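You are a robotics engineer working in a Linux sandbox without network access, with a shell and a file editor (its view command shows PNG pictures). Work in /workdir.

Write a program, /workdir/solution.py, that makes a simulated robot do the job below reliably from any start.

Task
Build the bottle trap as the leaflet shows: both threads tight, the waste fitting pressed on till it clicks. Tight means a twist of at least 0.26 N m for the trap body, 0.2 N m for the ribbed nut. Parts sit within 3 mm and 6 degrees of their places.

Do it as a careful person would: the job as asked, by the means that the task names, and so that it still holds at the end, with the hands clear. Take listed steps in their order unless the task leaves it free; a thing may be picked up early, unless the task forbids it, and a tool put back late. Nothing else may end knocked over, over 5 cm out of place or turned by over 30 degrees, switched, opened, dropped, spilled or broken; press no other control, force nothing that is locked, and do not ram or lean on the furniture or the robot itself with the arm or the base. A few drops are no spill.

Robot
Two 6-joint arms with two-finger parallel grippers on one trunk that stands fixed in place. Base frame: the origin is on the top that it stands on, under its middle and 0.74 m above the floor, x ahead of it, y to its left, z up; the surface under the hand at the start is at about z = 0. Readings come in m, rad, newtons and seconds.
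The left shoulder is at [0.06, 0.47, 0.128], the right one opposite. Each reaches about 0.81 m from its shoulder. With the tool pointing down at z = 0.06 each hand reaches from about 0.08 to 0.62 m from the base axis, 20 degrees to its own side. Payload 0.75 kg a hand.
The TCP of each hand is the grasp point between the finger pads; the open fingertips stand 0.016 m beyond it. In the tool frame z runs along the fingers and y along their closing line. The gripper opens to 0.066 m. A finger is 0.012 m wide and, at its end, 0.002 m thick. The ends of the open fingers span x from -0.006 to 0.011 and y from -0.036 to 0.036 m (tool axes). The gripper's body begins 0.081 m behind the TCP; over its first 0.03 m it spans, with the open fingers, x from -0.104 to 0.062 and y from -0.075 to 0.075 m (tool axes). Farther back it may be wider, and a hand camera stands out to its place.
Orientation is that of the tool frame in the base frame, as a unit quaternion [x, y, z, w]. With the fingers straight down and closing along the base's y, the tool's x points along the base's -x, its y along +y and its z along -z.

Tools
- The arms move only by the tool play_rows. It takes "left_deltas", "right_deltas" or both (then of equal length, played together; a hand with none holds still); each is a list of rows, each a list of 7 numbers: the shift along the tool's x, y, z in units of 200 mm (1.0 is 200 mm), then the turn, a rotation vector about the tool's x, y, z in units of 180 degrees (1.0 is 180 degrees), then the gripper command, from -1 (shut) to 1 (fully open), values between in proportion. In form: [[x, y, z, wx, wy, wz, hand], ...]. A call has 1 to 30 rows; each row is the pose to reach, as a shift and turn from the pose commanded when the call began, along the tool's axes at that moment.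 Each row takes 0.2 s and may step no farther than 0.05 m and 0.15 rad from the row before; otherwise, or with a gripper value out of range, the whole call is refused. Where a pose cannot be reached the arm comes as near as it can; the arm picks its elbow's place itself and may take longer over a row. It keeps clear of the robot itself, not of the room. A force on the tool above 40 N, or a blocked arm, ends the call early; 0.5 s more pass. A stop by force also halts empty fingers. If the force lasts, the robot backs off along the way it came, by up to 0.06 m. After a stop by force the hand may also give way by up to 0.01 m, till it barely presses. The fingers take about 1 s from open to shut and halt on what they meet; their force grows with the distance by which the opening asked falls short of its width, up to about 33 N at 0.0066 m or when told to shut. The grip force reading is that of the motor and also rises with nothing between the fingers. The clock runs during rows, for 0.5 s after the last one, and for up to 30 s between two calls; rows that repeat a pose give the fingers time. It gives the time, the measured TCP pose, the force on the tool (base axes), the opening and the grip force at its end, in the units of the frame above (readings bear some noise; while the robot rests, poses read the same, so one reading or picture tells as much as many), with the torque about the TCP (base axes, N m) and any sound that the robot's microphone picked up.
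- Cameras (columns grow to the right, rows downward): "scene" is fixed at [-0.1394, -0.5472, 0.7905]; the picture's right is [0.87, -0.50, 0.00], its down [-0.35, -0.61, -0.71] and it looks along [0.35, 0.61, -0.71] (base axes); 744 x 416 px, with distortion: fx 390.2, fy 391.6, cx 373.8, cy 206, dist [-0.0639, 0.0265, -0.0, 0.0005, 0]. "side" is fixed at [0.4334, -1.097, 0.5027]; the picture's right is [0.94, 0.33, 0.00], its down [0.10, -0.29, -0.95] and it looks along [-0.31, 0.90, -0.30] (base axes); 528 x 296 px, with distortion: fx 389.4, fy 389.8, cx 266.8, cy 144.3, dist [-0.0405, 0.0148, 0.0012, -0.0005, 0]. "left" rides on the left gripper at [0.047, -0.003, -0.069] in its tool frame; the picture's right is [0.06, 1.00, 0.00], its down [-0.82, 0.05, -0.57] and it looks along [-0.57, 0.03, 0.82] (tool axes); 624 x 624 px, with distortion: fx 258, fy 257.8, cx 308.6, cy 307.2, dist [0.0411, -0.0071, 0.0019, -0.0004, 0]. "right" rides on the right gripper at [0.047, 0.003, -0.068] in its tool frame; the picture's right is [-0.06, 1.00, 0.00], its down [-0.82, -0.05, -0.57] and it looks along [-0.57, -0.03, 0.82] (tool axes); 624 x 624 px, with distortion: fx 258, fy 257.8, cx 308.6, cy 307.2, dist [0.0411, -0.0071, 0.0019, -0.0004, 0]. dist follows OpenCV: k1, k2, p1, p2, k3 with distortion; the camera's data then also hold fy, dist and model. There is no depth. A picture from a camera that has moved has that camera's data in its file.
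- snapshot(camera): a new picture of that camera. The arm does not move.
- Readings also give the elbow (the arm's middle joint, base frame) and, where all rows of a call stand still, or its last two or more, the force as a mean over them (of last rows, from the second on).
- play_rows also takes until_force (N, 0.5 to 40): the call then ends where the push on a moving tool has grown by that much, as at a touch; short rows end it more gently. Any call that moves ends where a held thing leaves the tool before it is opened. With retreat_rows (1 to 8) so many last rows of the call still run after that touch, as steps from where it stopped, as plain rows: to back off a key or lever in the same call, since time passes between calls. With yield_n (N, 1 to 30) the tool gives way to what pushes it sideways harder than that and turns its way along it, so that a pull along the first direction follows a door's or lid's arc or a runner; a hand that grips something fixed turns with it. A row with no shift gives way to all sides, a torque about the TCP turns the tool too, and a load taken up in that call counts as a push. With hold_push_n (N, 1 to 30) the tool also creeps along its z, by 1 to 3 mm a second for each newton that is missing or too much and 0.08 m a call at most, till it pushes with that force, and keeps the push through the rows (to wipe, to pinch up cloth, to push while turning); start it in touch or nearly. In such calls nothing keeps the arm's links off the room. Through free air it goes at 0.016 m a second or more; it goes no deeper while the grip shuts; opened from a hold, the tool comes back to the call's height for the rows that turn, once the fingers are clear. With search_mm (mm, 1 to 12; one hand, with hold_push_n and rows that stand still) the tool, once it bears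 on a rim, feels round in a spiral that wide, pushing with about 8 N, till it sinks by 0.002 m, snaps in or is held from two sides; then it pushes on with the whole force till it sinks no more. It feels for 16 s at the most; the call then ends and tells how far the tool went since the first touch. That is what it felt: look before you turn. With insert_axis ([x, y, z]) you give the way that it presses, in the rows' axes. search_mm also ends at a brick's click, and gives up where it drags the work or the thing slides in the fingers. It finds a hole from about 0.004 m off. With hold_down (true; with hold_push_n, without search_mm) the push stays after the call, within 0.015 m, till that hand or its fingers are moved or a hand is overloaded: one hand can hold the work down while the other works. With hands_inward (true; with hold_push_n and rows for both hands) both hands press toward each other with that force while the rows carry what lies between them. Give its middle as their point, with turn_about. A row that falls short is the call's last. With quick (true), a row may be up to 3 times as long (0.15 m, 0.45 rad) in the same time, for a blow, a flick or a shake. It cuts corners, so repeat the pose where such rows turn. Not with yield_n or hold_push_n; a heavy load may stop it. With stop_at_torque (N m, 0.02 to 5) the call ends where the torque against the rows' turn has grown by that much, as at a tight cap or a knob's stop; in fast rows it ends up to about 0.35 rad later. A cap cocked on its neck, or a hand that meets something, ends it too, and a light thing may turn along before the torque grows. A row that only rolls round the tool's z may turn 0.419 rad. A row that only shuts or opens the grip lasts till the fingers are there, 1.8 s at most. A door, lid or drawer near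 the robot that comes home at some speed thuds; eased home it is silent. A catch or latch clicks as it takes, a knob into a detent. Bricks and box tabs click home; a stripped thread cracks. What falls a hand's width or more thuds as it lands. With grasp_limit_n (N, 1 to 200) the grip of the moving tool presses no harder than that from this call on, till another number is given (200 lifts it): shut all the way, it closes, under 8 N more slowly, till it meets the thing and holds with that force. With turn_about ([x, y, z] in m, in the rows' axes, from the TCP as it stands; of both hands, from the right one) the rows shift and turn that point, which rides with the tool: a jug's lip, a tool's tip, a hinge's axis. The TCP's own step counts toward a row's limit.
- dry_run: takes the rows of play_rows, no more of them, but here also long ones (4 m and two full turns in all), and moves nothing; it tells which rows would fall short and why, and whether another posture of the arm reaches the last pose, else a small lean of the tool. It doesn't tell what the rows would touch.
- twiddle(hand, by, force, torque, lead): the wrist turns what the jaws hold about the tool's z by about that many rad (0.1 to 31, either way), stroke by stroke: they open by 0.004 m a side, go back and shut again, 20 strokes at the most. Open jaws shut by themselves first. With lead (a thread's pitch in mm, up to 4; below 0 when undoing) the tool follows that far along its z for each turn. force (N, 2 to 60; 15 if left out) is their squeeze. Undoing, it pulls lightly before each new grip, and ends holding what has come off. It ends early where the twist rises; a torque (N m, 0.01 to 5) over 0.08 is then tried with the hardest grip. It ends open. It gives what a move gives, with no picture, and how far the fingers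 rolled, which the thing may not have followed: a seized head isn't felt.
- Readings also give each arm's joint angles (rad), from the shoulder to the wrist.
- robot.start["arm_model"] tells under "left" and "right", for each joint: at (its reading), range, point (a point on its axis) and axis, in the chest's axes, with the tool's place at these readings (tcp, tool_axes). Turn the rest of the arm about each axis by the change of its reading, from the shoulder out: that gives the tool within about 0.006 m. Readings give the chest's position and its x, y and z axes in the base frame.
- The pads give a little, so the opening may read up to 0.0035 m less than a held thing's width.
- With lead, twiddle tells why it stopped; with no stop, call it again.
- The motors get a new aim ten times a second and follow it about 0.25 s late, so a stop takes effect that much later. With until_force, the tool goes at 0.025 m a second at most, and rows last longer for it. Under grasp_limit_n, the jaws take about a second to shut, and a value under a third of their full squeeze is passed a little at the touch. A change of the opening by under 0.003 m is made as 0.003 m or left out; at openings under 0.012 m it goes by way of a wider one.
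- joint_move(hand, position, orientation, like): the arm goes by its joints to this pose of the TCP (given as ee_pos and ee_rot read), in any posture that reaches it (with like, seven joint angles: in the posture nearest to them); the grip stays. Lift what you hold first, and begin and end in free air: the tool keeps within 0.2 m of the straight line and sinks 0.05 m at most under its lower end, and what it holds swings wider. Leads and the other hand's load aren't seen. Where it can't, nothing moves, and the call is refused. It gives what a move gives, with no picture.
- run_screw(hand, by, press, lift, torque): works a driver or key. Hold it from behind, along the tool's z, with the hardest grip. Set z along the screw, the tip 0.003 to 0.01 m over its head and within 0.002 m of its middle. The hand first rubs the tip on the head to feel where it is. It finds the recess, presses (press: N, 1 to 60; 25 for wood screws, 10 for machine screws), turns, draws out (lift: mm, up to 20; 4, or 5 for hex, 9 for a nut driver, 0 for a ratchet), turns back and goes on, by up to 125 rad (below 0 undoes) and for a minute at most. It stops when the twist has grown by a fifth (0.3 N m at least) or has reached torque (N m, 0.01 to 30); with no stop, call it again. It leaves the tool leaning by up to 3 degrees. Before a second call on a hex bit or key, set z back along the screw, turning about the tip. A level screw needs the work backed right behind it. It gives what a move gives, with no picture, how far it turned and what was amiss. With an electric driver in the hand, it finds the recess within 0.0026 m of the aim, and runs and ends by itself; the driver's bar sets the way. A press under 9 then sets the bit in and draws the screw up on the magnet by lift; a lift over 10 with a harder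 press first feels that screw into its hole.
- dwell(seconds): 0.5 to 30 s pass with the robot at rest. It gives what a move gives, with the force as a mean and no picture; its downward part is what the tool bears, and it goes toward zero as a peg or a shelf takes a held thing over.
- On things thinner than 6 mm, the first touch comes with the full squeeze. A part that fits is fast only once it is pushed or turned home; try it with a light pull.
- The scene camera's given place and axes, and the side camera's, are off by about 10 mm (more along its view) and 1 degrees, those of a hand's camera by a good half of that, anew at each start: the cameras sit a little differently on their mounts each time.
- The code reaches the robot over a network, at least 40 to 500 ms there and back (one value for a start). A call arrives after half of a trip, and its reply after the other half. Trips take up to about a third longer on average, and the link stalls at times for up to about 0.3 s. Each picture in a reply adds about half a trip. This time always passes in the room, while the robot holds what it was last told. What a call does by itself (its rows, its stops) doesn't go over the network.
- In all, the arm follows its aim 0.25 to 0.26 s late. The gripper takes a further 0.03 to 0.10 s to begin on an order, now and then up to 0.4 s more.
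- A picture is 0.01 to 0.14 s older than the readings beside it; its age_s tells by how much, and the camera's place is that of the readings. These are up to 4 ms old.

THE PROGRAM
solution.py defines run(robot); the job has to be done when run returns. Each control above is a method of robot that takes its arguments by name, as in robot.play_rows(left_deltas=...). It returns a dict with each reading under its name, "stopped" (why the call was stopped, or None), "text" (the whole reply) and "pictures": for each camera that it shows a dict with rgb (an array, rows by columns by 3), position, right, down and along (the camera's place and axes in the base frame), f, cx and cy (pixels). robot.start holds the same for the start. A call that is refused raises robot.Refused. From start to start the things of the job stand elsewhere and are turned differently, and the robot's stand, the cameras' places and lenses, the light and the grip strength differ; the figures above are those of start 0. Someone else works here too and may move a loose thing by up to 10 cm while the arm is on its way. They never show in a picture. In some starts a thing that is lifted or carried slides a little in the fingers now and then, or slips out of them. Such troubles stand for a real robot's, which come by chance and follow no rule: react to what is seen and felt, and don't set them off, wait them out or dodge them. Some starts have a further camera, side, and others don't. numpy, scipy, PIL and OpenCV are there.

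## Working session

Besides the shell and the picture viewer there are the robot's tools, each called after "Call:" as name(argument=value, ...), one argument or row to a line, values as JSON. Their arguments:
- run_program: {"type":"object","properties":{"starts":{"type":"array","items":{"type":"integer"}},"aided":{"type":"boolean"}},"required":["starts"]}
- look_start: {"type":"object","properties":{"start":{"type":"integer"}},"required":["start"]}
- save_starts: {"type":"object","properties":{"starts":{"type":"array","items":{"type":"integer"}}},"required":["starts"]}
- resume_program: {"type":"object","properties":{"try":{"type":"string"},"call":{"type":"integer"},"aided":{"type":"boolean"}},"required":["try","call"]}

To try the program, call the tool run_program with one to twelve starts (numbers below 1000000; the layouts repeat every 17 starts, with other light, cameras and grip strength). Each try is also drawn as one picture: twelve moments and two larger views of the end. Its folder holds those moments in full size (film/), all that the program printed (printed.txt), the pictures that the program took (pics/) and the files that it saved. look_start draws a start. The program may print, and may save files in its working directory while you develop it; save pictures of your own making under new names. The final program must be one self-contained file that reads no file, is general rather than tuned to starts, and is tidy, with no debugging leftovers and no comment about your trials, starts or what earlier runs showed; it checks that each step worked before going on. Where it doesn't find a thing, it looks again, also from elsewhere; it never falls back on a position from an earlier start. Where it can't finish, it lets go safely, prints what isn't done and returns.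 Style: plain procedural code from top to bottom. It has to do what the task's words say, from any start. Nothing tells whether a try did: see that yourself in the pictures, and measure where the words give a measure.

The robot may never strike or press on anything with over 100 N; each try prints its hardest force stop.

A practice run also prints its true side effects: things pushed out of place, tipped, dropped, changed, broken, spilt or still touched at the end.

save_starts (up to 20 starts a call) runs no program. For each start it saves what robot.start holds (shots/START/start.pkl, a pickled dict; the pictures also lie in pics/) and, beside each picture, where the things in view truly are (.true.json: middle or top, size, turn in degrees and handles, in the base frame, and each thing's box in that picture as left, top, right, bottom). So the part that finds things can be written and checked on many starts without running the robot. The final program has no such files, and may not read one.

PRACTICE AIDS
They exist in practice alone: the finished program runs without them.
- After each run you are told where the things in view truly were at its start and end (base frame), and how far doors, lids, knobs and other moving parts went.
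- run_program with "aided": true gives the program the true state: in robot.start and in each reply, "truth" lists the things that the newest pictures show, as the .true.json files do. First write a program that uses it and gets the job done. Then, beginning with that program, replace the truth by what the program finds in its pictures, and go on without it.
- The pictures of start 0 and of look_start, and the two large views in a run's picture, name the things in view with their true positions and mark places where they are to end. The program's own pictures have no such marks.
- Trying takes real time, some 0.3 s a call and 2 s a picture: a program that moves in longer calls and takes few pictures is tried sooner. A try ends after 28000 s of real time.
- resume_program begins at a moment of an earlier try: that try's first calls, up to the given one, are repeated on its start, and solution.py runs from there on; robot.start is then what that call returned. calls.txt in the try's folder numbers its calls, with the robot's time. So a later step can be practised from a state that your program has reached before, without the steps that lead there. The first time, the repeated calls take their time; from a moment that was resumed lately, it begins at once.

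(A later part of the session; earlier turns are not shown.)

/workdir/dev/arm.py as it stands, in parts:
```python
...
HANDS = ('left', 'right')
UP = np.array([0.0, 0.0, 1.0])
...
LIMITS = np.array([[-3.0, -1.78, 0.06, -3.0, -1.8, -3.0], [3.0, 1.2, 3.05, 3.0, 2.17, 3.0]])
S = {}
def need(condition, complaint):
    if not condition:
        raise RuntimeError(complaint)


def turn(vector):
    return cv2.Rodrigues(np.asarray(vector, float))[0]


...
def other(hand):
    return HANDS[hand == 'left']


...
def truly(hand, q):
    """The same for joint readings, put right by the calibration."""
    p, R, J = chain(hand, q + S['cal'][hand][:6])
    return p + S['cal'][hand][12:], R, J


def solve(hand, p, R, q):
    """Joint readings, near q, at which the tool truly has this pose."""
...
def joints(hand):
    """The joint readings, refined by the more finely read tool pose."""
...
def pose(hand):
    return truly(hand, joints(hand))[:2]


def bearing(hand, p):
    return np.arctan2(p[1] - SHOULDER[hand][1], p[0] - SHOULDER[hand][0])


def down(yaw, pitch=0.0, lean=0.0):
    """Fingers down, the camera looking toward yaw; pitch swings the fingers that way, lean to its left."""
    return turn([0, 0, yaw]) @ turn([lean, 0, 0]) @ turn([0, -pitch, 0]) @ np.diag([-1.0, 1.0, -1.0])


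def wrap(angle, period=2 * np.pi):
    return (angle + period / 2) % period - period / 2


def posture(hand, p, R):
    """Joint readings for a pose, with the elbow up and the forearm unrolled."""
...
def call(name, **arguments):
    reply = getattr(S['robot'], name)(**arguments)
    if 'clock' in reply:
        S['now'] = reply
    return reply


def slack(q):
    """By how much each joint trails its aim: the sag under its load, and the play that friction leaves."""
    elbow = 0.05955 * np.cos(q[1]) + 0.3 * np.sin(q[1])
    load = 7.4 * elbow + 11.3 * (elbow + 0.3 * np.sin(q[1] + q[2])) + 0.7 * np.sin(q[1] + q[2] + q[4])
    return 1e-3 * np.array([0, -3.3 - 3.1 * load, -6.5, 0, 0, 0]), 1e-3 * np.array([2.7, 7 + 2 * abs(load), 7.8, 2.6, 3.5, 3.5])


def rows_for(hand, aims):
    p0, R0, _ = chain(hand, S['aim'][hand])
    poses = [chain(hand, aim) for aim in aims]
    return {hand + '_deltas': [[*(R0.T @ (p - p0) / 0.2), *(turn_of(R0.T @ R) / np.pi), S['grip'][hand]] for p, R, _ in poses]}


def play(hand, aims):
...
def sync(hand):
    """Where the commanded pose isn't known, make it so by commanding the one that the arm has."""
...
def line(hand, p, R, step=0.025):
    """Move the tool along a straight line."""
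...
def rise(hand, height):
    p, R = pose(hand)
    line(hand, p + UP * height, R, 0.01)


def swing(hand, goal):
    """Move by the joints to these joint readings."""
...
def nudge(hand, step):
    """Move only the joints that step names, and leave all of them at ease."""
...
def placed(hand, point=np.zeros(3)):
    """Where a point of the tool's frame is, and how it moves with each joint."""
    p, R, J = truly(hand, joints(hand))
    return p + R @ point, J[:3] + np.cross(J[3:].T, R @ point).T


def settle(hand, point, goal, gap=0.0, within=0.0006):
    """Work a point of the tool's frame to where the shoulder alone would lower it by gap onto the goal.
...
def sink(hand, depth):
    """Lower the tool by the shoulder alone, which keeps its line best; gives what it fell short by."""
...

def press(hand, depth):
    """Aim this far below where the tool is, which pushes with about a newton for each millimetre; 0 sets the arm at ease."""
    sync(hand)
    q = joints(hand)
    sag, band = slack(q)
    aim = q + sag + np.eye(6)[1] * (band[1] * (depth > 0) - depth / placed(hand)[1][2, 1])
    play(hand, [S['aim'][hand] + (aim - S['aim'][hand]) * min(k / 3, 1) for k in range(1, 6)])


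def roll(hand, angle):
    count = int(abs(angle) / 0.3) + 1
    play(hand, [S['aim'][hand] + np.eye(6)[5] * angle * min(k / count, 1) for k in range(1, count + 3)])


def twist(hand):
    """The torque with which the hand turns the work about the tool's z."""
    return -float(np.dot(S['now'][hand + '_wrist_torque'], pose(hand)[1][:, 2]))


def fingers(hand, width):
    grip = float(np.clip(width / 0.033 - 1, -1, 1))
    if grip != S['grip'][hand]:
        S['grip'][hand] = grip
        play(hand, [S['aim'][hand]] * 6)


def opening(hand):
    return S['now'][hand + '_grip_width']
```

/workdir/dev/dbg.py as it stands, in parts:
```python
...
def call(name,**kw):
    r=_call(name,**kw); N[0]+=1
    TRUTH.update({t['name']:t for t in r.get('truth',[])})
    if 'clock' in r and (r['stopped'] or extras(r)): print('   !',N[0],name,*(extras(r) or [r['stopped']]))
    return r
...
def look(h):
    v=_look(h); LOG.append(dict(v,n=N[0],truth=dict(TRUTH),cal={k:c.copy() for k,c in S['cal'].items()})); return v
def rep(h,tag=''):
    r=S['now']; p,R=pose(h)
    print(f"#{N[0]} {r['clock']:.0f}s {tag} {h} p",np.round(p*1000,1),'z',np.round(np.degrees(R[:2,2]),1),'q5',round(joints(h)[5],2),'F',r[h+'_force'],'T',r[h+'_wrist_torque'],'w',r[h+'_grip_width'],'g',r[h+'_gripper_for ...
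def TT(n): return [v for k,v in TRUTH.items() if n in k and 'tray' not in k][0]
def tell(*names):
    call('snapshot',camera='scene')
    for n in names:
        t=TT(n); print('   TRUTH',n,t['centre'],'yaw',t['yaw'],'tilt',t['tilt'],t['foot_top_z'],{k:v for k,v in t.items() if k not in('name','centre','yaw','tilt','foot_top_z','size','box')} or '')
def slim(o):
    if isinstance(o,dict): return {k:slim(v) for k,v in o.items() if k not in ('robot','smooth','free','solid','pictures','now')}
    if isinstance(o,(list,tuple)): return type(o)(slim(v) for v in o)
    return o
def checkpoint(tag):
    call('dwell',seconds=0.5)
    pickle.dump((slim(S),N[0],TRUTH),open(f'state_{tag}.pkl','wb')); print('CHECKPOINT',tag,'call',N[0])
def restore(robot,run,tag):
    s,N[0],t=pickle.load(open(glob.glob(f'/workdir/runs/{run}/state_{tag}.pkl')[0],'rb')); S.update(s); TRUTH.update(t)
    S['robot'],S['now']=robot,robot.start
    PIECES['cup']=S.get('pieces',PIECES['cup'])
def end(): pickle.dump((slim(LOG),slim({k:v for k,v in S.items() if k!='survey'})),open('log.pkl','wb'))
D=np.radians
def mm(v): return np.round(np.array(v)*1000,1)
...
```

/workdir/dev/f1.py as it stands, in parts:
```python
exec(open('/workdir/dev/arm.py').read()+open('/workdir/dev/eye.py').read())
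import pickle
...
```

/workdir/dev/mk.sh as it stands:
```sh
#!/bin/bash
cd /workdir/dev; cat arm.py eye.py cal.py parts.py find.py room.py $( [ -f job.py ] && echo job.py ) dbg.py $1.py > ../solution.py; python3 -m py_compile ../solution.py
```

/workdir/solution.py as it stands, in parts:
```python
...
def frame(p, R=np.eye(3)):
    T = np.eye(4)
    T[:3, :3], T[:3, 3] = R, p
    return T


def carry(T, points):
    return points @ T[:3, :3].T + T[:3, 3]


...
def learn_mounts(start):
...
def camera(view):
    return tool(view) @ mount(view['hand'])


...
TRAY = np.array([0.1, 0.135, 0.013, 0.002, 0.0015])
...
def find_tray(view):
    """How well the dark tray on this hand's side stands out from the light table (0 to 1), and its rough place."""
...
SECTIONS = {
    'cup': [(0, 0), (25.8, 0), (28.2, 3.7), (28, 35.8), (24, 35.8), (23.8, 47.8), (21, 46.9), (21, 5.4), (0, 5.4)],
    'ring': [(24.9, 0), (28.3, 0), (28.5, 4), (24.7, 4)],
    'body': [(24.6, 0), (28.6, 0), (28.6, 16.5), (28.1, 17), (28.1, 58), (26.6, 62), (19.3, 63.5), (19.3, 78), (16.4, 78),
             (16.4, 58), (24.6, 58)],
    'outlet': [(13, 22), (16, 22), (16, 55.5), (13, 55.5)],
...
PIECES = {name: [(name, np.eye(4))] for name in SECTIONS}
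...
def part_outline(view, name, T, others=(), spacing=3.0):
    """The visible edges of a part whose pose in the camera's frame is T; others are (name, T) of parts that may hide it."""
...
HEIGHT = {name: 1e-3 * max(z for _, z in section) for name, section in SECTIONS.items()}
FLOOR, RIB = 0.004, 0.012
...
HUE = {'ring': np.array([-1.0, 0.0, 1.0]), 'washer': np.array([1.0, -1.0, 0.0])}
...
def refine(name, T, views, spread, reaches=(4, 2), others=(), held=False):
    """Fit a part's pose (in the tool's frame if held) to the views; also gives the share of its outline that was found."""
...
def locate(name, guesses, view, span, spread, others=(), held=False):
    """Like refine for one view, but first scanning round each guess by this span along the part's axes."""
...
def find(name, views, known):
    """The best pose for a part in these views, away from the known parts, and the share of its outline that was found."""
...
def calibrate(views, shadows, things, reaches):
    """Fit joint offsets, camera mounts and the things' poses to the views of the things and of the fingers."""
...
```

```bash
cd /workdir; python3 - <<'EOF'
def sub(path, old, new, count=1):
    s=open(path).read()
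    assert old in s, (path, old)
    open(path,'w').write(s.replace(old,new,count))
a='dev/arm.py'
sub(a,"if 'clock' in reply:","if 'left_ee_pos' in reply:")
s=open(a).read()
i=s.index('def press('); j=s.index('def roll(')
s=s[:i]+'''def press(hand, force):
    """Aim so far beyond where the tool is that it pushes down with about this force; 0 sets the arm at ease."""
    sync(hand)
    q = joints(hand)
    sag, band = slack(q)
    aim = q + sag + np.eye(6)[1] * band[1] * (force > 0)
    aim[1:3] -= force * placed(hand)[1][2, 1:3] / STIFFNESS
    play(hand, [S['aim'][hand] + (aim - S['aim'][hand]) * min(k / 3, 1) for k in range(1, 6)])


'''+s[j:]
s=s.replace("\nS = {}\n","STIFFNESS = 300.0\n\nS = {}\n")
open(a,'w').write(s)
EOF
cat > dev/room.py <<'EOF'


# ---------------------------------------------------------------- getting about

SIDE = {'left': 1, 'right': -1}
GIRTH = {name: 1e-3 * max(r for r, _ in section) for name, section in SECTIONS.items()}


def box(x, y, z):
    steps = [np.linspace(*span, max(2, int((span[1] - span[0]) / 0.014) + 1)) for span in (x, y, z)]
    return np.array(np.meshgrid(*steps)).reshape(3, -1).T


def hand_points(width):
    """Points on the fingers, the gripper's body, the cameras and the wrist, in the tool's frame."""
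    tip = np.array([[-0.002, 0, 0.016], [0.009, 0, 0.016], [-0.002, 0.003, 0.016], [0.009, 0.003, 0.016]])
    knuckle = np.array([[-0.027, 0.005, -0.05], [0.03, 0.005, -0.05], [-0.02, 0.032, -0.05], [0.03, 0.032, -0.05]])
    finger = np.vstack([np.linspace(tip, knuckle, 8).reshape(-1, 3), box((-0.025, 0.028), (0.005, 0.036), (-0.08, -0.05))])
    finger += [0, width / 2, 0]
    return np.vstack([finger, finger * [1, -1, 1], box((-0.035, 0.035), (-0.075, 0.075), (-0.11, -0.081)),
                      box((-0.104, -0.04), (-0.024, 0.024), (-0.13, -0.09)), box((0.035, 0.064), (-0.02, 0.02), (-0.09, -0.063)),
                      box((-0.035, 0.035), (-0.035, 0.035), (-0.23, -0.125))])


def shell(name):
    """Points on a part's outside."""
    angles = np.radians(np.arange(0, 360, 30))
    return np.vstack([carry(inner, np.c_[GIRTH[piece] * np.cos(angles), GIRTH[piece] * np.sin(angles), np.full(12, z)])
                      for piece, inner in PIECES[name] for z in np.linspace(0, HEIGHT[piece], 6)])


def burden(hand, width):
    """Points on the hand and on what it holds, in the tool's frame."""
    if hand not in S['held']:
        return hand_points(width)
    name, T = S['held'][hand]
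    return np.vstack([hand_points(width), carry(T, shell(name))])


def clearance(points, but=()):
    """How far these points stay from the parts, the mast and the places where the leaflet may lean."""
    x, y, z = points.T
    gaps = [np.hypot(x, y) - np.where(z < 0.1, 0.05, 0.03), np.maximum(0.2 + 0.4 * z - np.abs(x - 0.115), np.abs(y) - 0.34)]
    for name, T in S['things'].items():
        for piece, inner in PIECES[name] if name not in but else []:
            local = carry(np.linalg.inv(T @ inner), points)
            beyond = np.c_[np.hypot(local[:, 0], local[:, 1]) - GIRTH[piece], np.abs(local[:, 2] - HEIGHT[piece] / 2) - HEIGHT[piece] / 2]
            gaps.append(np.linalg.norm(np.maximum(beyond, 0), axis=1) + np.minimum(beyond.max(1), 0))
    return float(np.min(gaps))


def off_trays(p):
    """How far a place lies outside the trays (below 0 on one of them)."""
    return min((np.abs(carry(np.linalg.inv(T), p)[:2]) - TRAY[:2]).max() for T in S['trays'].values())


def reachable(hand, p, R):
    q = posture(hand, p, R)
    return bool((q > LIMITS[0]).all() and (q < LIMITS[1]).all() and np.linalg.norm(truly(hand, q)[0] - p) < 1e-4)


def allowed(hand, p, R, lift):
    """Whether the arm can come down on this pose from this much higher, clear of the robot itself."""
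    if not (reachable(hand, p, R) and reachable(hand, p + UP * lift, R)):
        return False
    sync(hand)
    ends = [S['aim'][hand], posture(hand, p + UP * lift, R), posture(hand, p, R)]
    path = np.vstack([np.linspace(a, b, 13)[1:] for a, b in zip(ends, ends[1:])])
    return 'every row is in reach' in call('dry_run', **rows_for(hand, path))['text']


def travel(hand, p, R):
    """Go up, across and down to a pose, as high as the things on the way call for."""
    need(reachable(hand, p, R), f'a place is beyond the {hand} arm')
    p0, R0 = pose(hand)
    points, best = burden(hand, opening(hand)), None
    neighbour = cKDTree(carry(frame(*pose(other(hand))), burden(other(hand), opening(other(hand)))))
    for height in np.arange(min(p0[2], p[2], 0.35), 0.36, 0.015):
        ends = [np.r_[end[:2], max(end[2], height)] for end in (p0, p)]
        if best and not (reachable(hand, ends[0], R0) and reachable(hand, ends[1], R)):
            break
        a, b = solve(hand, ends[0], R0, joints(hand)), posture(hand, ends[1], R)
        swept = np.vstack([carry(frame(*truly(hand, q)[:2]), points) for q in np.linspace(a, b, 24)])
        gap = min(clearance(swept), swept[:, 2].min() - 0.015, neighbour.query(swept, distance_upper_bound=0.04)[0].min() - 0.01, 0.025)
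        if not best or gap > best[0] + 0.001:
            best = (gap, ends, b)
        if gap >= 0.025:
            break
    gap, ends, b = best
    if gap < 0.008: print('   travel', hand, 'gap', mm(gap), mm(ends[0]), mm(ends[1]))  #D
    if ends[0][2] > p0[2]:
        line(hand, ends[0], R0)
    swing(hand, b)
    if ends[1][2] > p[2]:
        line(hand, p, R)


def visit(hand, p, yaw=0.0, pitch=0.0, lean=0.0):
    """Go to a place above the parts, if it can be reached; the angles are in degrees, yaw counted from the arm's bearing."""
    p = np.array(p, float)
    R = down(bearing(hand, p) + SIDE[hand] * np.radians(yaw), np.radians(pitch), SIDE[hand] * np.radians(lean))
    if not allowed(hand, p, R, 0.0):
        return False
    travel(hand, p, R)
    return True


def park(hand):
    p = np.array([0.2, SIDE[hand] * 0.45, 0.3])
    if np.linalg.norm(pose(hand)[0] - p) > 0.02:
        travel(hand, p, down(bearing(hand, p)))


def views_from(hand, spot, stations):
    """Look from each station: x and y (to the hand's own side) from the spot, height, and the angles of visit."""
    return [look(hand) for x, y, z, *angles in stations if visit(hand, [spot[0] + x, spot[1] + SIDE[hand] * y, z], *angles)]


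# ---------------------------------------------------------------- keeping track of the parts

SURE = 0.45


def calibrate_on_tray(hand):
    """Calibrate one arm on the tray beside it; gives the views, a picture of the fingers alone and the tray's pose."""
    views = views_from(hand, [0.14, SIDE[hand] * 0.23], [(0, 0, 0.28, 0), (0, 0, 0.26, -85), (0, 0, 0.26, 85)])
    need(views, f'the {hand} hand does not get above its tray')
    tray = max((find_tray(view) for view in views), key=lambda guess: guess[0])[1]
    views += views_from(hand, tray[:2, 3], [(0.02, -0.03, 0.2, 165, -10), (-0.02, 0.09, 0.2, 0, 15), (0.07, 0.02, 0.21, 0, 0, -25),
                                            (-0.06, 0.02, 0.21, 0, 0, 25), (0, -0.04, 0.24, 0, -25), (0, -0.17, 0.2, 0)])
    shadow = {hand: dict(views[0], rgb=np.uint8(np.sort([view['rgb'] for view in views], 0)[-3:].mean(0)))}
    calibrate([], shadow, {}, [45, 30, 15, 8, 4, 2])
    guesses = [find_tray(view) for view in views[:3]]
    best = int(np.argmax([match for match, _ in guesses]))
    views.insert(0, views.pop(best))
    tray = {hand: guesses[best][1]}
    for count in (1, 2, 3, 4, 6, len(views)):
        calibrate(views[:count], shadow, tray, [30, 20, 10, 4] if count < 4 else [15, 6, 3])
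    park(hand)
    return views, shadow, tray


def survey():
    """Calibrate both arms and find all parts."""
    views, shadows, trays = [], {}, {}
    S.update(things={}, lost={}, cal={hand: np.zeros(15) for hand in HANDS})
    for hand in HANDS:
        seen, shadow, tray = calibrate_on_tray(hand)
        views += seen
        shadows.update(shadow)
        trays.update(tray)
    calibrate(views, shadows, trays, [15, 8, 4, 2])
    for name in ('ring', 'washer', 'nut', 'cup', 'tube', 'fitting', 'body', 'strainer'):
        T, share = find(name, views, S['things'])
        print('  found', name, mm(T[:3, 3]), round(T[2, 2], 2), round(share, 2))  #D
        if share > SURE - 0.1:
            S['things'][name] = T
        else:
            lose(name, BENCH)
    for hand in HANDS:
        views += views_from(hand, S['things'].get('cup', frame(BENCH))[:2, 3], [
            (0, 0.01, 0.22, 0), (0.02, 0, 0.14, 90), (0.02, 0, 0.14, -90), (0, 0.02, 0.13, 0), (0, 0.05, 0.17, 0, 30), (0, 0.01, 0.19, 165)])
        park(hand)
    things = {**trays, **S['things']}
    shares = calibrate(views, shadows, things, [6, 3, 2])
    S['trays'], S['things'] = {hand: things.pop(hand) for hand in HANDS}, things
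    S['bare'] = [np.r_[T[:2, 3], FLOOR] for name, T in things.items() if name in ('nut', 'fitting', 'strainer') and off_trays(T[:3, 3]) < -0.025]
    S['survey'] = views, shadows  #D
    print('  shares', np.round(np.percentile([s for s in shares if s], [10, 50, 90]), 2))  #D
    need(np.median([share for share in shares if share]) > SURE, 'the cameras do not agree on the trays')


def lose(name, place):
    S['things'].pop(name, None)
    S['lost'][name] = place


def nearest_hand(p):
    return HANDS[int(p[1] < 0)]


def seek(name):
    """Look for a part that has gone, first round its last place and then all over the table."""
    views = []
    S['seeks'] += 1
    for spot in (S['lost'].pop(name), BENCH + [0, 0.04, 0], BENCH - [0, 0.04, 0], *(T[:3, 3] for T in S['trays'].values())):
        hand = nearest_hand(spot)
        spot = np.clip(spot[:2], [0.13, -0.3], [0.22, 0.3])
        skew = 17 * (S['seeks'] % 3 - 1)
        views += views_from(hand, spot, [(0, 0.03, 0.25, skew), (0.03, 0.03, 0.24, 80 + skew), (0.03, 0.03, 0.24, skew - 80),
                                         (0, 0.08, 0.22, skew, 20), (0, -0.02, 0.25, skew, -25)])
        park(hand)
        T, share = find(name, views[-10:], S['things'])
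        print('  sought', name, mm(T[:3, 3]), round(T[2, 2], 2), round(share, 2))  #D
        if share > SURE - 0.1:
            S['things'][name] = T
            return


def around(name, view):
    """The parts that may hide this one in the view."""
    held = [(part, frame(*pose(hand)) @ T) for hand, (part, T) in S['held'].items()]
    return [(part, T) for part, T in [*S['things'].items(), *held] if part != name]


def sight(name, view, span=0.008):
    """Put a part's place right by this view."""
    T = S['things'][name]
    if T[2, 2] < 0.9:
        spread = [0.002, 0.002, 0.001, 0.04, 0.04, 0.06]
    else:
        tilt = 0.015 * (name == 'stack' and bool(S['steady']))
        spread = [0.002, 0.002, 0.0005, tilt, tilt, 0.1 * (name in ('body', 'stack'))]
    P, share = locate(name, [T], view, (span, span, 0), spread, around(name, view))
    print('   sight', name, mm(P[:3, 3]), 'moved', mm(P[:3, 3] - T[:3, 3]), 'tilt', np.degrees(P[:2, 2]).round(1), round(share, 2))  #D
    if share < SURE:
        lose(name, T[:3, 3])
    need(share >= SURE, f'the {name} is not where it was')
    S['things'][name] = P


def inspect(hand, view):
    """See how the part sits in the fingers; tells whether it is there."""
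    name, T = S['held'][hand]
    spread = (0.002, 0.002, 0.002, 0.05, 0.05, 0.05)
    P, share = locate(name, [T], view, (0.004, 0.004, 0.004), spread, held=True)
    if share < SURE:
        pad = frame(PAD)
        pivoted = [pad @ frame(0, turn([0, angle, 0])) @ np.linalg.inv(pad) @ T for angle in np.arange(-0.45, 0.5, 0.1)]
        P, share = locate(name, pivoted, view, (0.006, 0.002, 0.008), spread, held=True)
    print('   held', name, mm(P[:3, 3]), 'tilt', np.degrees(P[:2, 2]).round(1), 'moved', mm(P[:3, 3] - T[:3, 3]), 'w', opening(hand), round(share, 2))  #D
    if share >= SURE:
        S['held'][hand] = name, P
    return share >= SURE


def join(name, level):
    """Count the part as a piece of the stack, with its base at this level."""
    S['stack'][name] = level
    PIECES['stack'] = [(piece, frame(UP * z) @ inner) for part, z in S['stack'].items() for piece, inner in PIECES[part]]
    HEIGHT['stack'] = max(z + HEIGHT[part] for part, z in S['stack'].items())


def gauge(name, view, span=0.004, aside=0.0):
    """The pose of one piece of the stack, fitted by itself, and the share of its outline that was found."""
    poses = {part: S['things']['stack'] @ frame(UP * level) for part, level in S['stack'].items()}
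    T = poses.pop(name)
    free = 0.0004 + aside / 2
    P, share = locate(name, [T], view, (aside, aside, span), (free, free, 0.003, 0, 0, 0.1 * (name == 'body')), list(poses.items()))
    print('   gauge', name, mm(P[:3, 3]), 'moved', mm(P[:3, 3] - T[:3, 3]), round(share, 2))  #D
    return P, share
EOF
cat > dev/job.py <<'EOF'


# ---------------------------------------------------------------- taking and carrying

BENCH = np.array([0.165, 0.0, 0.0])
PAD = np.array([0.003, 0.0, 0.008])
WIDE = 0.066

# How a standing part is taken: the TCP's height over its base, the width that the fingers meet, and the width asked.
GRIPS = {'cup': (0.036, 0.056, 0), 'ring': (0.0165, 0.002, 0), 'body': (0.081, 0.0386, 0), 'tube': (0.095, 0.0322, 0),
         'washer': (0.0155, 0.039, 0.0383), 'nut': (0.02, 0.049, 0), 'fitting': (0.044, 0.056, 0), 'strainer': (0.027, 0.013, 0)}
# How a lying part is taken: where along its axis, the width there, and the tool's leans in degrees.
TIPS = {'body': (0.0745, 0.0386, (10, 20, 30))}
RING_AXIS = np.array([0.003, -0.0266, 0.0])


def best_axes(hand, name, goal, point, options):
    """Of these axes for the tool, those with the most room round the hand when its point comes down on the goal."""
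    def merit(R):
        points = carry(frame(goal - R @ point, R), hand_points(WIDE))
        room = min(clearance(points + UP * lift, [name]) for lift in (0, 0.03, 0.06))
        return min(room, 0.02) - 0.002 * abs(wrap(np.arctan2(-R[1, 0], -R[0, 0]) - bearing(hand, goal)))
    for R in sorted(options, key=merit, reverse=True):
        if allowed(hand, goal - R @ point, R, 0.06):
            print('   axes', name, 'yaw', round(np.degrees(wrap(np.arctan2(-R[1, 0], -R[0, 0]) - bearing(hand, goal)))), 'z', R[:, 2], 'merit', mm(merit(R)))  #D
            return R
    raise RuntimeError(f'the {hand} hand cannot get at the {name}')


def grasp(hand, name, options, station, point, width, asked=0.0, gape=WIDE):
    """Bring a point of the tool to this station on the part's axis, shut the fingers and lift the part."""
    def goal():
        return carry(S['things'][name], UP * station)

    R = best_axes(hand, name, goal(), point, options)
    top = carry(S['things'][name], shell(name))[:, 2].max()
    fingers(hand, WIDE)
    travel(hand, np.r_[goal()[:2], top + 0.04], R)
    view = look(hand)
    sight(name, view)
    neighbours(name, view)  #D
    line(hand, np.r_[(goal() - R @ point)[:2], max(goal()[2], top + 0.016) + 0.008], R)
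    sight(name, look(hand), 0.003)
    fingers(hand, gape)
    line(hand, goal() - R @ point, R, 0.004)
    settle(hand, point, goal())
    T = np.linalg.inv(frame(*pose(hand))) @ S['things'].pop(name)
    T[1, 3] += point[1] - carry(T, UP * station)[1]
    S['held'][hand] = name, T
    fingers(hand, asked)
    rep(hand, 'shut')  #D
    need(-0.006 < opening(hand) - width < 0.004, f'the fingers did not meet the {name}')
    rise(hand, 0.03)
    need(inspect(hand, look(hand)), f'the {name} is not in the fingers')


def take(hand, name):
    """Take a standing part from above; the ring, which would go oval, by its wall."""
    height, width, asked = GRIPS[name]
    p = S['things'][name][:3, 3]
    yaws = bearing(hand, p) + np.radians(np.arange(-120, 121, 10))
    if name in HUE:
        tray = S['trays'][nearest_hand(p)]
        yaws = [yaw for yaw in yaws if abs(wrap(yaw - np.arctan2(tray[1, 1], tray[0, 1]), np.pi)) < 0.4]
    if name == 'ring':
        grasp(hand, name, [down(yaw) for yaw in yaws], height, RING_AXIS, width, asked, 0.018)
    else:
        grasp(hand, name, [down(yaw) for yaw in yaws], height, np.zeros(3), width, asked)


def tool_for(hand, target, yaw=0.0):
    """The tool's pose that puts the held part's base and axis on those of the target."""
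    T = S['held'][hand][1]
    R = down(bearing(hand, target[:3, 3]) + yaw)
    axis = R @ T[:3, 2]
    R = turn(np.cross(axis, target[:3, 2]) / np.sinc(np.arccos(min(axis @ target[:3, 2], 1)) / np.pi)) @ R
    return target[:3, 3] - R @ T[:3, 3], R


def free_place(hand, wish):
    """A bare spot near the wish, and the hand's yaw, for standing the held part with room all round."""
    name = S['held'][hand][0]
    points, options = burden(hand, WIDE), []
    grid = [BENCH + [x, y, 0] for x in np.arange(-0.1, 0.13, 0.02) for y in np.arange(-0.16, 0.17, 0.02)]
    for spot in [spot for spot in grid if off_trays(spot) > 0.04] + S['bare']:
        room = min(clearance(spot[None] + UP * 0.02) - 0.045, clearance(spot[None] + UP * 0.13) - 0.075)
        for yaw in np.radians(np.arange(-160, 161, 20)) if room > 0 else []:
            gap = min(clearance(carry(frame(*tool_for(hand, frame(spot), yaw)), points)), room, 0.025)
            options.append((gap - 0.03 * np.linalg.norm(spot - wish) - 0.003 * abs(yaw), spot, yaw))
    for merit, spot, yaw in sorted(options, key=lambda option: -option[0]):
        if allowed(hand, *tool_for(hand, frame(spot), yaw), 0.05):
            print('   place', mm(spot), round(np.degrees(yaw)), mm(merit))  #D
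            return spot, yaw
    raise RuntimeError(f'there is no room to set the {name} down')


def let_go(hand):
    """Open the fingers, no wider than the place of the part allows."""
    name, T = S['held'].pop(hand)
    fingers(hand, {'ring': 0.014, 'strainer': 0.025, 'washer': 0.05}.get(name, WIDE))


def set_down(hand, spot, yaw):
    """Stand the held part on a spot and lift the hand off it."""
    travel(hand, *tool_for(hand, frame(spot + UP * 0.015), yaw))
    inspect(hand, look(hand))
    name, T = S['held'][hand]
    line(hand, *tool_for(hand, frame(spot + UP * 0.003), yaw), 0.003)
    sink(hand, placed(hand, T[:3, 3])[0][2] - spot[2] + 0.001)
    T = frame(*pose(hand)) @ T
    S['things'][name] = frame(np.r_[T[:2, 3], spot[2]], turn(UP * np.arctan2(T[1, 0], T[0, 0])))
    let_go(hand)
    rise(hand, spot[2] + HEIGHT[name] + 0.03 - pose(hand)[0][2])


def tip_up(name):
    """Take a lying part across its axis, swing it upright and stand it on a free spot."""
    T = S['things'][name]
    need(name in TIPS, f'the {name} has fallen over')
    station, width, leans = TIPS[name]
    hand, heading = nearest_hand(T[:3, 3]), np.arctan2(T[1, 2], T[0, 2])
    options = [down(heading, -np.radians(lean)) for lean in leans]
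    options += [down(heading + np.pi, np.radians(lean)) for lean in leans if lean >= 30]
    grasp(hand, name, options, station, PAD, width)
    set_down(hand, *free_place(hand, BENCH + [0.06, SIDE[hand] * 0.1, 0]))


def ready(name):
    """See to it that the places of the parts are known, and that this one stands upright."""
    for part in list(S['lost']):
        seek(part)
    for part in ('stack', name) if S['stack'] else (name,):
        if part not in S['things'] and part not in S['stack']:
            lose(part, BENCH)
            raise RuntimeError(f'the {part} is nowhere to be seen')
    if name in S['things'] and S['things'][name][2, 2] < 0.9:
        tip_up(name)


# ---------------------------------------------------------------- holding the stack still

def steady(hand, T, height, tilt):
    """Take the stack, which has the pose T, from the side and this high above its base."""
    def room(R):
        points = carry(frame(carry(T, UP * height), R), hand_points(WIDE))
        return min(clearance(points, ['stack']), clearance(points - 0.06 * R[:, 2], ['stack']), 0.015)

    p = carry(T, UP * height)
    R = max((down(bearing(hand, p) + yaw, np.pi / 2 - tilt) for yaw in (0, 0.15, -0.15, 0.3, -0.3, 0.45, -0.45)), key=room)
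    fingers(hand, WIDE)
    visit(hand, np.r_[p[:2] - 0.33 * R[:2, 2], 0.27])
    S['steady'] = hand
    travel(hand, p - 0.085 * R[:, 2], R)
    line(hand, p - 0.055 * R[:, 2], R, 0.01)
    view = look(hand)
    P, share = locate('stack', [T], view, (0.006, 0.006, 0.003), (0.002, 0.002, 0.002, 0.01, 0.01, 0.1), around('stack', view))
    print('   side', mm(P[:3, 3]), 'moved', mm(P[:3, 3] - T[:3, 3]), 'tilt', np.degrees(P[:2, 2]).round(1), round(share, 2), 'room', mm(room(R)))  #D
    need(share > SURE - 0.1, 'the stack is not where it was')
    p = carry(P, UP * height)
    line(hand, p, R, 0.008)
    for _ in range(5):
        at, J = placed(hand)
        miss = (p - at) @ R[:, 1]
        if abs(miss) < 0.0006:
            break
        nudge(hand, np.eye(6)[3] * miss / (J[:, 3] @ R[:, 1]))
    press(hand, 0)
    print('   side miss', mm((p - placed(hand)[0]) @ R))  #D
    fingers(hand, 0)
    rep(hand, 'steady')  #D
    need(0.051 < opening(hand) < 0.06, 'the fingers did not meet the stack')


def withdraw():
    """Take the steadying hand off the stack."""
    hand = S['steady']
    if hand:
        fingers(hand, WIDE)
        p, R = pose(hand)
        line(hand, p - 0.085 * R[:, 2], R, 0.01)
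        S['steady'] = None
        visit(hand, np.r_[p[:2] - 0.33 * R[:2, 2], 0.27])
        park(hand)


# ---------------------------------------------------------------- putting parts on

# Levels of a part's base on the stack: where it has to be lined up, where it comes to rest, and where it is home.
LEVELS = {'ring': (0.048, 0.047, 0.036), 'body': (0.048, 0.046, 0.04), 'tube': (0.118, 0.049, 0.0482),
          'washer': (0.1732, 0.123, 0.1207), 'nut': (0.154, 0.112, 0.1055), 'fitting': (0.1732, 0.1535, 0.151),
          'strainer': (0.195, 0.1815, 0.181)}
STROKE = 2.85
FREE_RUN = 11.5
TIGHT = 0.58


def on_stack(level):
    return S['things']['stack'] @ frame(UP * level)


def offer(hand, level):
    """Look at the held part and at the stack together, and line the part up just above this level."""
    above = HEIGHT['stack'] + 0.014
    p, R = tool_for(hand, on_stack(above))
    travel(hand, p - R[:, 0] * 0.045, R)
    view = look(hand)
    need(inspect(hand, view), f'the {S["held"][hand][0]} is not in the fingers')
    sight('stack', view)
    line(hand, *tool_for(hand, on_stack(above - 0.002)))
    line(hand, *tool_for(hand, on_stack(level + 0.004)), 0.004)
    settle(hand, S['held'][hand][1][:3, 3], on_stack(level)[:3, 3], 0.003, 0.0004)


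def insert(hand):
    """Lower the held part onto the stack until it rests there."""
    name = S['held'][hand][0]
    entry, rest, _ = LEVELS[name]

    def over(level):
        return placed(hand, S['held'][hand][1][:3, 3])[0][2] - on_stack(level)[2, 3]

    for _ in range(3):
        offer(hand, entry)
        tell(name, 'cup', 'tube')  #D
        short = sink(hand, over(max(rest, entry - 0.008)))
        print('   entered', mm(short), mm(over(rest)))  #D
        if short < 0.003 and over(rest) > 0.002:
            line(hand, *tool_for(hand, on_stack(rest)), 0.004)
            sink(hand, over(rest))
        print('   rests', mm(over(rest))); rep(hand)  #D
        if over(rest) < 0.003:
            return
        line(hand, *tool_for(hand, on_stack(HEIGHT['stack'] + 0.012)), 0.004)
    raise RuntimeError(f'the {name} does not go on')


def bring(name, hand=None):
    """Put a part on the stack, unless it is there already, and keep hold of it; gives the hand."""
    ready(name)
    if 'tube' in S['stack']:
        hand = other(S['holder'])
        if not S['steady']:
            park(hand)
            steady(S['holder'], S['things']['stack'], 0.085, 0.0)
    if name not in S['stack']:
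        hand = S['hand'] = hand or nearest_hand(S['things'][name][:3, 3])
        if not S['steady']:
            park(other(hand))
        take(hand, name)
        insert(hand)
        if name == 'body':
            R = pose(hand)[1] @ S['held'][hand][1][:3, :3]
            S['things']['stack'][:3, :3] = turn(UP * np.arctan2(R[1, 0], R[0, 0]))
        join(name, LEVELS[name][1])
    return S['hand']


def hover(hand):
    """Lift the hand off the stack and look down on it."""
    if hand in S['held']:
        let_go(hand)
    p = on_stack(HEIGHT['stack'] + 0.03)[:3, 3]
    if np.linalg.norm((p - pose(hand)[0])[:2]) < 0.04:
        rise(hand, max(p[2] - pose(hand)[0][2], 0))
    fingers(hand, WIDE)
    travel(hand, p, down(bearing(hand, p)))
    view = look(hand)
    sight('stack', view)
    return view


def confirm(hand, name, tolerance=0.0025):
    """Check by sight that a part is home."""
    join(name, LEVELS[name][2])
    P, share = gauge(name, hover(hand), 0.008)
    tell(name, 'cup')  #D
    need(share > SURE - 0.1 and abs(P[2, 3] - on_stack(LEVELS[name][2])[2, 3]) < tolerance, f'the {name} is not home')


def regrip(hand, name):
    """Let go of a part on the stack, roll back, and take it again on its axis."""
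    fingers(hand, WIDE)
    roll(hand, -STROKE - joints(hand)[5])
    P, share = gauge(name, look(hand), 0.003, 0.004)
    need(share > SURE - 0.1, f'the {name} is not on its thread')
    if name == 'body':
        S['things']['stack'] = frame(np.r_[P[:2, 3], S['things']['stack'][2, 3]], turn(UP * np.arctan2(P[1, 0], P[0, 0])))
    join(name, np.clip(P[2, 3] - S['things']['stack'][2, 3], *LEVELS[name][:0:-1]))
    settle(hand, np.zeros(3), np.r_[P[:2, 3], on_stack(S['stack'][name] + GRIPS[name][0])[2, 3]])
    fingers(hand, 0)
    need(-0.006 < opening(hand) - GRIPS[name][1] < 0.004, f'the fingers did not meet the {name}')


def tighten(hand, turned, new_stroke):
    """Turn the part in the fingers until the twist has risen to TIGHT, or to where the fingers slip."""
    firm = 0.0
    while turned < 2.5 * FREE_RUN:
        if joints(hand)[5] > STROKE - 0.05:
            new_stroke()
        step = min(max(FREE_RUN - turned, 0.06), 0.3) if twist(hand) < 0.2 else 0.03
        roll(hand, step)
        turned += step
        firm = firm + step if twist(hand) > 0.36 else 0.0
        print(f'{turned:.2f}:{twist(hand):.2f}/{1000 * pose(hand)[0][2]:.1f}', end=' ')  #D
        if twist(hand) > TIGHT or firm > 0.35:
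            print()  #D
            return press(hand, 0)
    raise RuntimeError('the thread does not come tight')


# ---------------------------------------------------------------- the leaflet's steps

def place_cup():
    ready('cup')
    p = S['things']['cup'][:3, 3]
    if (np.abs(p - BENCH) > [0.018, 0.03, 0.003]).any() or off_trays(p) < 0.04:
        hand = nearest_hand(p)
        take(hand, 'cup')
        set_down(hand, *free_place(hand, BENCH))
        sight('cup', look(hand))
    S['things']['stack'] = S['things'].pop('cup')
    join('cup', 0.0)


def drop_in(name):
    confirm(bring(name), name)


def screw_on_body():
    """Run the body down against the table's grip on the cup, then lift both and tighten with the other hand on the cup."""
    hand = bring('body')
    if S['held'].pop(hand, None) is None:
        hover(hand)
        line(hand, on_stack(S['stack']['body'] + GRIPS['body'][0])[:3, 3], pose(hand)[1], 0.005)
        regrip(hand, 'body')
    turned = 0.0
    for _ in range(2):
        press(hand, 17)
        angle, height = STROKE - joints(hand)[5], pose(hand)[0][2]
        rep(hand, 'pressed')  #D
        roll(hand, angle)
        rep(hand, 'rolled'); print('   sunk', mm(height - pose(hand)[0][2]), round(angle, 2)); tell('body', 'cup')  #D
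        turned += angle
        press(hand, 0)
        S['things']['stack'][:3, :3] = turn(-UP * angle) @ S['things']['stack'][:3, :3]
        regrip(hand, 'body')
    S['held'][hand] = 'stack', np.linalg.inv(frame(*pose(hand))) @ S['things'].pop('stack')
    rise(hand, 0.07)
    press(hand, 0)
    steady(other(hand), frame(*pose(hand)) @ S['held'][hand][1], 0.017, 0.1)

    def new_stroke():
        fingers(other(hand), WIDE)
        roll(hand, -STROKE - joints(hand)[5])
        fingers(other(hand), 0)

    tighten(hand, turned, new_stroke)
    tell('body', 'cup')  #D
    withdraw()
    T = S['held'][hand][1]
    S['held'][hand] = 'stack', T @ frame(UP * (S['stack']['body'] - LEVELS['body'][2]))
    join('body', LEVELS['body'][2])
    stand_stack(hand)
    confirm(hand, 'body', 0.002)


def stand_stack(hand):
    """Set the stack down with its outlet pointing away from the hand that is to steady it."""
    need(inspect(hand, look(hand)), 'the stack is not in the fingers')
    sides = [S['things'][name][1, 3] for name in ('washer', 'nut', 'fitting', 'strainer') if name in S['things']]
    S['holder'] = other(nearest_hand([0, sum(sides)]))
    spot = free_place(hand, BENCH)[0]
    outlet = tool_for(hand, frame(spot))[1] @ S['held'][hand][1][:3, 0]
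    set_down(hand, spot, np.clip(wrap(bearing(S['holder'], spot) - np.arctan2(outlet[1], outlet[0])), -STROKE, STROKE))


def screw_on_nut():
    hand = bring('nut')
    turned = 0.0
    if S['held'].pop(hand, None) is None:
        hover(hand)
        line(hand, on_stack(S['stack']['nut'] + GRIPS['nut'][0])[:3, 3], pose(hand)[1], 0.005)
        turned = FREE_RUN

    def new_stroke():
        press(hand, 0)
        regrip(hand, 'nut')
        press(hand, 4)

    new_stroke()
    tighten(hand, turned, new_stroke)
    fingers(hand, WIDE)
    confirm(hand, 'nut', 0.002)


def press_on_fitting():
    """Push on the fitting's flange with both fingertips until it clicks."""
    S['snapped'] = False
    hand = bring('fitting')
    view = hover(hand)
    P, share = gauge('fitting', view, 0.004, 0.002)
    need(share > SURE, 'the fitting is not on the tube')
    tips, flange = np.array([0.004, 0.0, 0.016]), carry(P, UP * HEIGHT['fitting'])
    fingers(hand, 0.047)
    R = pose(hand)[1]
    line(hand, flange + UP * 0.004 - R @ tips, R, 0.004)
    settle(hand, tips, flange, 0.003)
    sink(hand, 0.004)
    for force in range(5, 41, 4):
        if not S['snapped']:
            press(hand, force)
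            rep(hand, f'push {force}')  #D
    press(hand, 0)
    need(S['snapped'], 'the fitting does not click')
    confirm(hand, 'fitting')


def back_off():
    """Bring both hands, empty, to their parking places, setting down what they carry."""
    for hand in HANDS:
        name = S['held'].get(hand, [None])[0]
        if name == 'stack':
            withdraw()
        elif hand != S['steady']:
            if name in S['stack']:
                let_go(hand)
            elif not name and S['grip'][hand] == -1:
                fingers(hand, WIDE)
            p = pose(hand)[0]
            near = 'stack' in S['things'] and np.linalg.norm(p[:2] - S['things']['stack'][:2, 3]) < 0.06
            lowest = carry(frame(*pose(hand)), burden(hand, WIDE))[:, 2].min()
            rise(hand, max((HEIGHT['stack'] + 0.012 if near else 0.04) - lowest, 0))
        if hand in S['held']:
            if inspect(hand, look(hand)):
                set_down(hand, *free_place(hand, BENCH + [0, SIDE[hand] * 0.2 * (name != 'stack'), 0]))
            else:
                lose(S['held'].pop(hand)[0], pose(hand)[0])
                fingers(hand, WIDE)
        if hand != S['steady']:
            park(hand)
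    withdraw()


def wake(robot):
    S.update(robot=robot, now=robot.start, aim={}, adrift=set(HANDS), grip=dict.fromkeys(HANDS, 1.0), snapped=False, seeks=0,
             cal={hand: np.zeros(15) for hand in HANDS}, things={}, lost={}, held={}, stack={}, steady=None)
    learn_mounts(robot.start)
    for hand in HANDS:
        rise(hand, max(0.3 - pose(hand)[0][2], 0))
    for hand in HANDS:
        park(hand)


STEPS = [('finding the parts', survey), ('the cup', place_cup), ('the sealing ring', lambda: drop_in('ring')),
         ('the trap body', screw_on_body), ('the dip tube', lambda: drop_in('tube')), ('the washer', lambda: drop_in('washer')),
         ('the ribbed nut', screw_on_nut), ('the waste fitting', press_on_fitting), ('the strainer', lambda: drop_in('strainer'))]


def attempt(action):
    """Do something; tells whether it went well."""
    try:
        action()
    except (RuntimeError, S['robot'].Refused) as trouble:
        print('Trouble:', trouble)
        TROUBLE(trouble)  #D
        return False
    return True


def run(robot):
    wake(robot)
    for index, (_, step) in enumerate(STEPS):
        if index < S.get('first', 0): continue  #D
        for _ in range(TRIES):
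            if attempt(step):
                break
            attempt(back_off)
        else:
            print('Not done:', ', '.join(words for words, _ in STEPS[index:]))
            return
        checkpoint(str(index))  #D
    attempt(back_off)
    print('The bottle trap is built.')
EOF
python3 - <<'EOF'
s=open('/workdir/dev/dbg.py').read()
s=s.replace("if 'clock' in r and (r['stopped']","if 'left_ee_pos' in r and (r['stopped']")
s=s.replace("""def tell(*names):
    call('snapshot',camera='scene')
    for n in names:
        t=TT(n); print(""","""def tell(*names):
    if not TRUTH: return
    call('snapshot',camera='scene')
    for n in dict.fromkeys(names):
        t=TT(n); print(""")
s=s.replace("def TT(n): return [v for k,v in TRUTH.items() if n in k and 'tray' not in k][0]","def TT(n): return [v for k,v in TRUTH.items() if k.endswith(n)][0]")
s=s.replace("    PIECES['cup']=S.get('pieces',PIECES['cup'])\n","    for n,l in list(S['stack'].items()): join(n,l)\n")
s=s.replace("pickle.dump((slim(S),N[0],TRUTH)","pickle.dump((slim({k:v for k,v in S.items() if k!='survey' or tag=='0'}),N[0],TRUTH)")
s+='''
TRIES=2
import traceback,time
def TROUBLE(t): print('      at',' > '.join(f.name for f in traceback.extract_tb(t.__traceback__)[1:]),'call',N[0])
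def neighbours(name,view):
    out=[]
    for part,T in S['things'].items():
        if part==name: continue
        eye=np.linalg.inv(camera(view)); oth=around(part,view)
        n=len(part_outline(view,part,eye@T,[(a,eye@b) for a,b in oth])[1])
        if n>20: out.append((part,n,round(refine(part,T,[view],[0.002,0.002,0.001,0,0,0],(4,2),oth)[1],2)))
    print('   near',out)
_run=run
def run(robot):
    try: _run(robot)
    finally: end(); print('cpu',round(time.process_time()))
def resume(run_,tag,first):
    global wake
    def wake(robot): restore(robot,run_,tag); S['first']=first
'''
open('/workdir/dev/dbg.py','w').write(s)
EOF
echo "" > dev/e0.py; dev/mk.sh e0; python3 -m pyflakes solution.py 2>/dev/null | head
```

```text
(no output)
```

Call:
run_program(
  starts=[5],
  aided=true,
)

```text
start 5: the program ran to its end; ended at 618 s after 312 calls; force stops 2, the hardest at 40 N; side effects: none; picture: runs/042_start5/film.png
truly, at the start (base frame, m): sediment cup middle [0.101, 0.011, 0.024], turned -77.0 degrees; sealing ring middle [0.04, 0.226, 0.014], turned -84.0 degrees; dip tube middle [0.213, 0.241, 0.067], turned -133.0 degrees; rubber washer middle [0.084, -0.204, 0.015], turned -75.0 degrees; waste strainer middle [0.248, -0.213, 0.021], turned -100.0 degrees; trap body middle [0.132, 0.262, 0.043], turned -84.0 degrees; ribbed nut middle [0.123, -0.297, 0.017], turned -86.0 degrees; waste fitting middle [0.158, -0.183, 0.027], turned 138.0 degrees; trap leaflet middle [0.482, 0.052, 0.133], turned -77.0 degrees; trap parts tray middle [0.11, 0.233, 0.009], turned -84.0 degrees; waste parts tray middle [0.163, -0.229, 0.007], turned -75.0 degrees
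truly, at the end (base frame, m): sediment cup middle [0.164, 0.022, 0.024], turned 54.0 degrees; sealing ring middle [0.165, 0.022, 0.038], turned 72.0 degrees; dip tube middle [0.213, 0.241, 0.067], turned -133.0 degrees; rubber washer middle [0.084, -0.204, 0.015], turned -75.0 degrees; waste strainer middle [0.248, -0.213, 0.021], turned -100.0 degrees; trap body middle [0.176, 0.015, 0.079], turned -29.0 degrees; ribbed nut middle [0.123, -0.297, 0.017], turned -86.0 degrees; waste fitting middle [0.158, -0.183, 0.027], turned 138.0 degrees; trap parts tray middle [0.11, 0.233, 0.009], turned -84.0 degrees; waste parts tray middle [0.163, -0.229, 0.007], turned -75.0 degrees; trap leaflet middle [0.482, 0.052, 0.133], turned -77.0 degrees
 -0.7]
#253 517s steady right p [168.1   3.4  85.1] z [28.4 49.4] q5 -0.22 F [1.1, -0.3, -0.3] T [0.17, -0.16, 0.05] w 0.0534 g 32.8
8.91:0.11/194.3 9.21:0.08/193.8 9.51:0.04/193.5 9.81:0.06/193.4 10.11:0.07/193.4 10.41:0.10/193.5 10.71:0.09/193.3 11.01:0.13/193.3 11.31:0.11/193.5 11.50:0.08/193.5 11.56:0.06/193.6 11.62:0.13/193.7 11.68:0.08/193.8 11.74:0.09/193.9 11.80:0.11/193.8 11.86:0.10/193.8 11.92:0.06/193.8 11.98:0.11/193.9 12.04:0.05/194.0 12.10:0.06/194.2 12.16:0.09/194.2 12.22:0.11/194.3 12.28:0.05/194.3 12.34:0.08/194.3 12.40:0.06/194.4 12.46:0.11/194.3 12.52:0.11/194.4 12.58:0.08/194.4 12.64:0.08/194.9 12.70:0.19/195.0 12.76:0.54/194.9 12.79:0.60/195.1 
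   TRUTH body [0.168, -0.008, 0.152] yaw -107.0 tilt 1 [0.112, 0.192] 
   TRUTH cup [0.171, 0.005, 0.097] yaw -24.0 tilt 1 [0.072, 0.121] 
   travel right gap 1.2 [126.6 -66.7 354.5] [ 200.  -450.   354.5]
   ! 292 play_rows stopped in row 6 (right hand): the force on the tool passed its limit at 40 N (the readings are from after the stop) (hand on the other arm); the commanded pose is now the measured one
Trouble: the right arm was stopped: stopped in row 6 (right hand): the force on the tool passed its limit at 40 N (the readings are from after the stop) (hand on the other arm); the commanded pose is now the measured one
      at screw_on_body > withdraw > park > travel > swing > follow > play call 292
   held stack [ -0.9  -0.3 122.5] tilt [0.3 0.4] moved [-2.9  1.3 -0. ] w 0.0369 0.55
Trouble: it found no way there; nothing moved
      at back_off > free_place > allowed > sync > call > call > call > _answer call 294
Trouble: the stack is nowhere to be seen
      at screw_on_body > bring > ready call 294
   held stack [ -1.9   0.8 122.2] tilt [ 1.  -0.3] moved [-1.1  1.1 -0.2] w 0.0369 0.65
   place [165.  20.   0.] 0 24.4
   held stack [ -2.2   1.1 122.2] tilt [ 1.2 -0.5] moved [-0.3  0.3 -0.1] w 0.0369 0.72
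   ! 311 play_rows stopped in row 6 (left hand): the force on the tool passed its limit at 40 N (the readings are from after the stop) (hand on the other arm); the commanded pose is now the measured one
Trouble: the left arm was stopped: stopped in row 6 (left hand): the force on the tool passed its limit at 40 N (the readings are from after the stop) (hand on the other arm); the commanded pose is now the measured one
      at back_off > park > travel > line > follow > play call 311
Not done: the trap body, the dip tube, the washer, the ribbed nut, the waste fitting, the strainer
cpu 48
```

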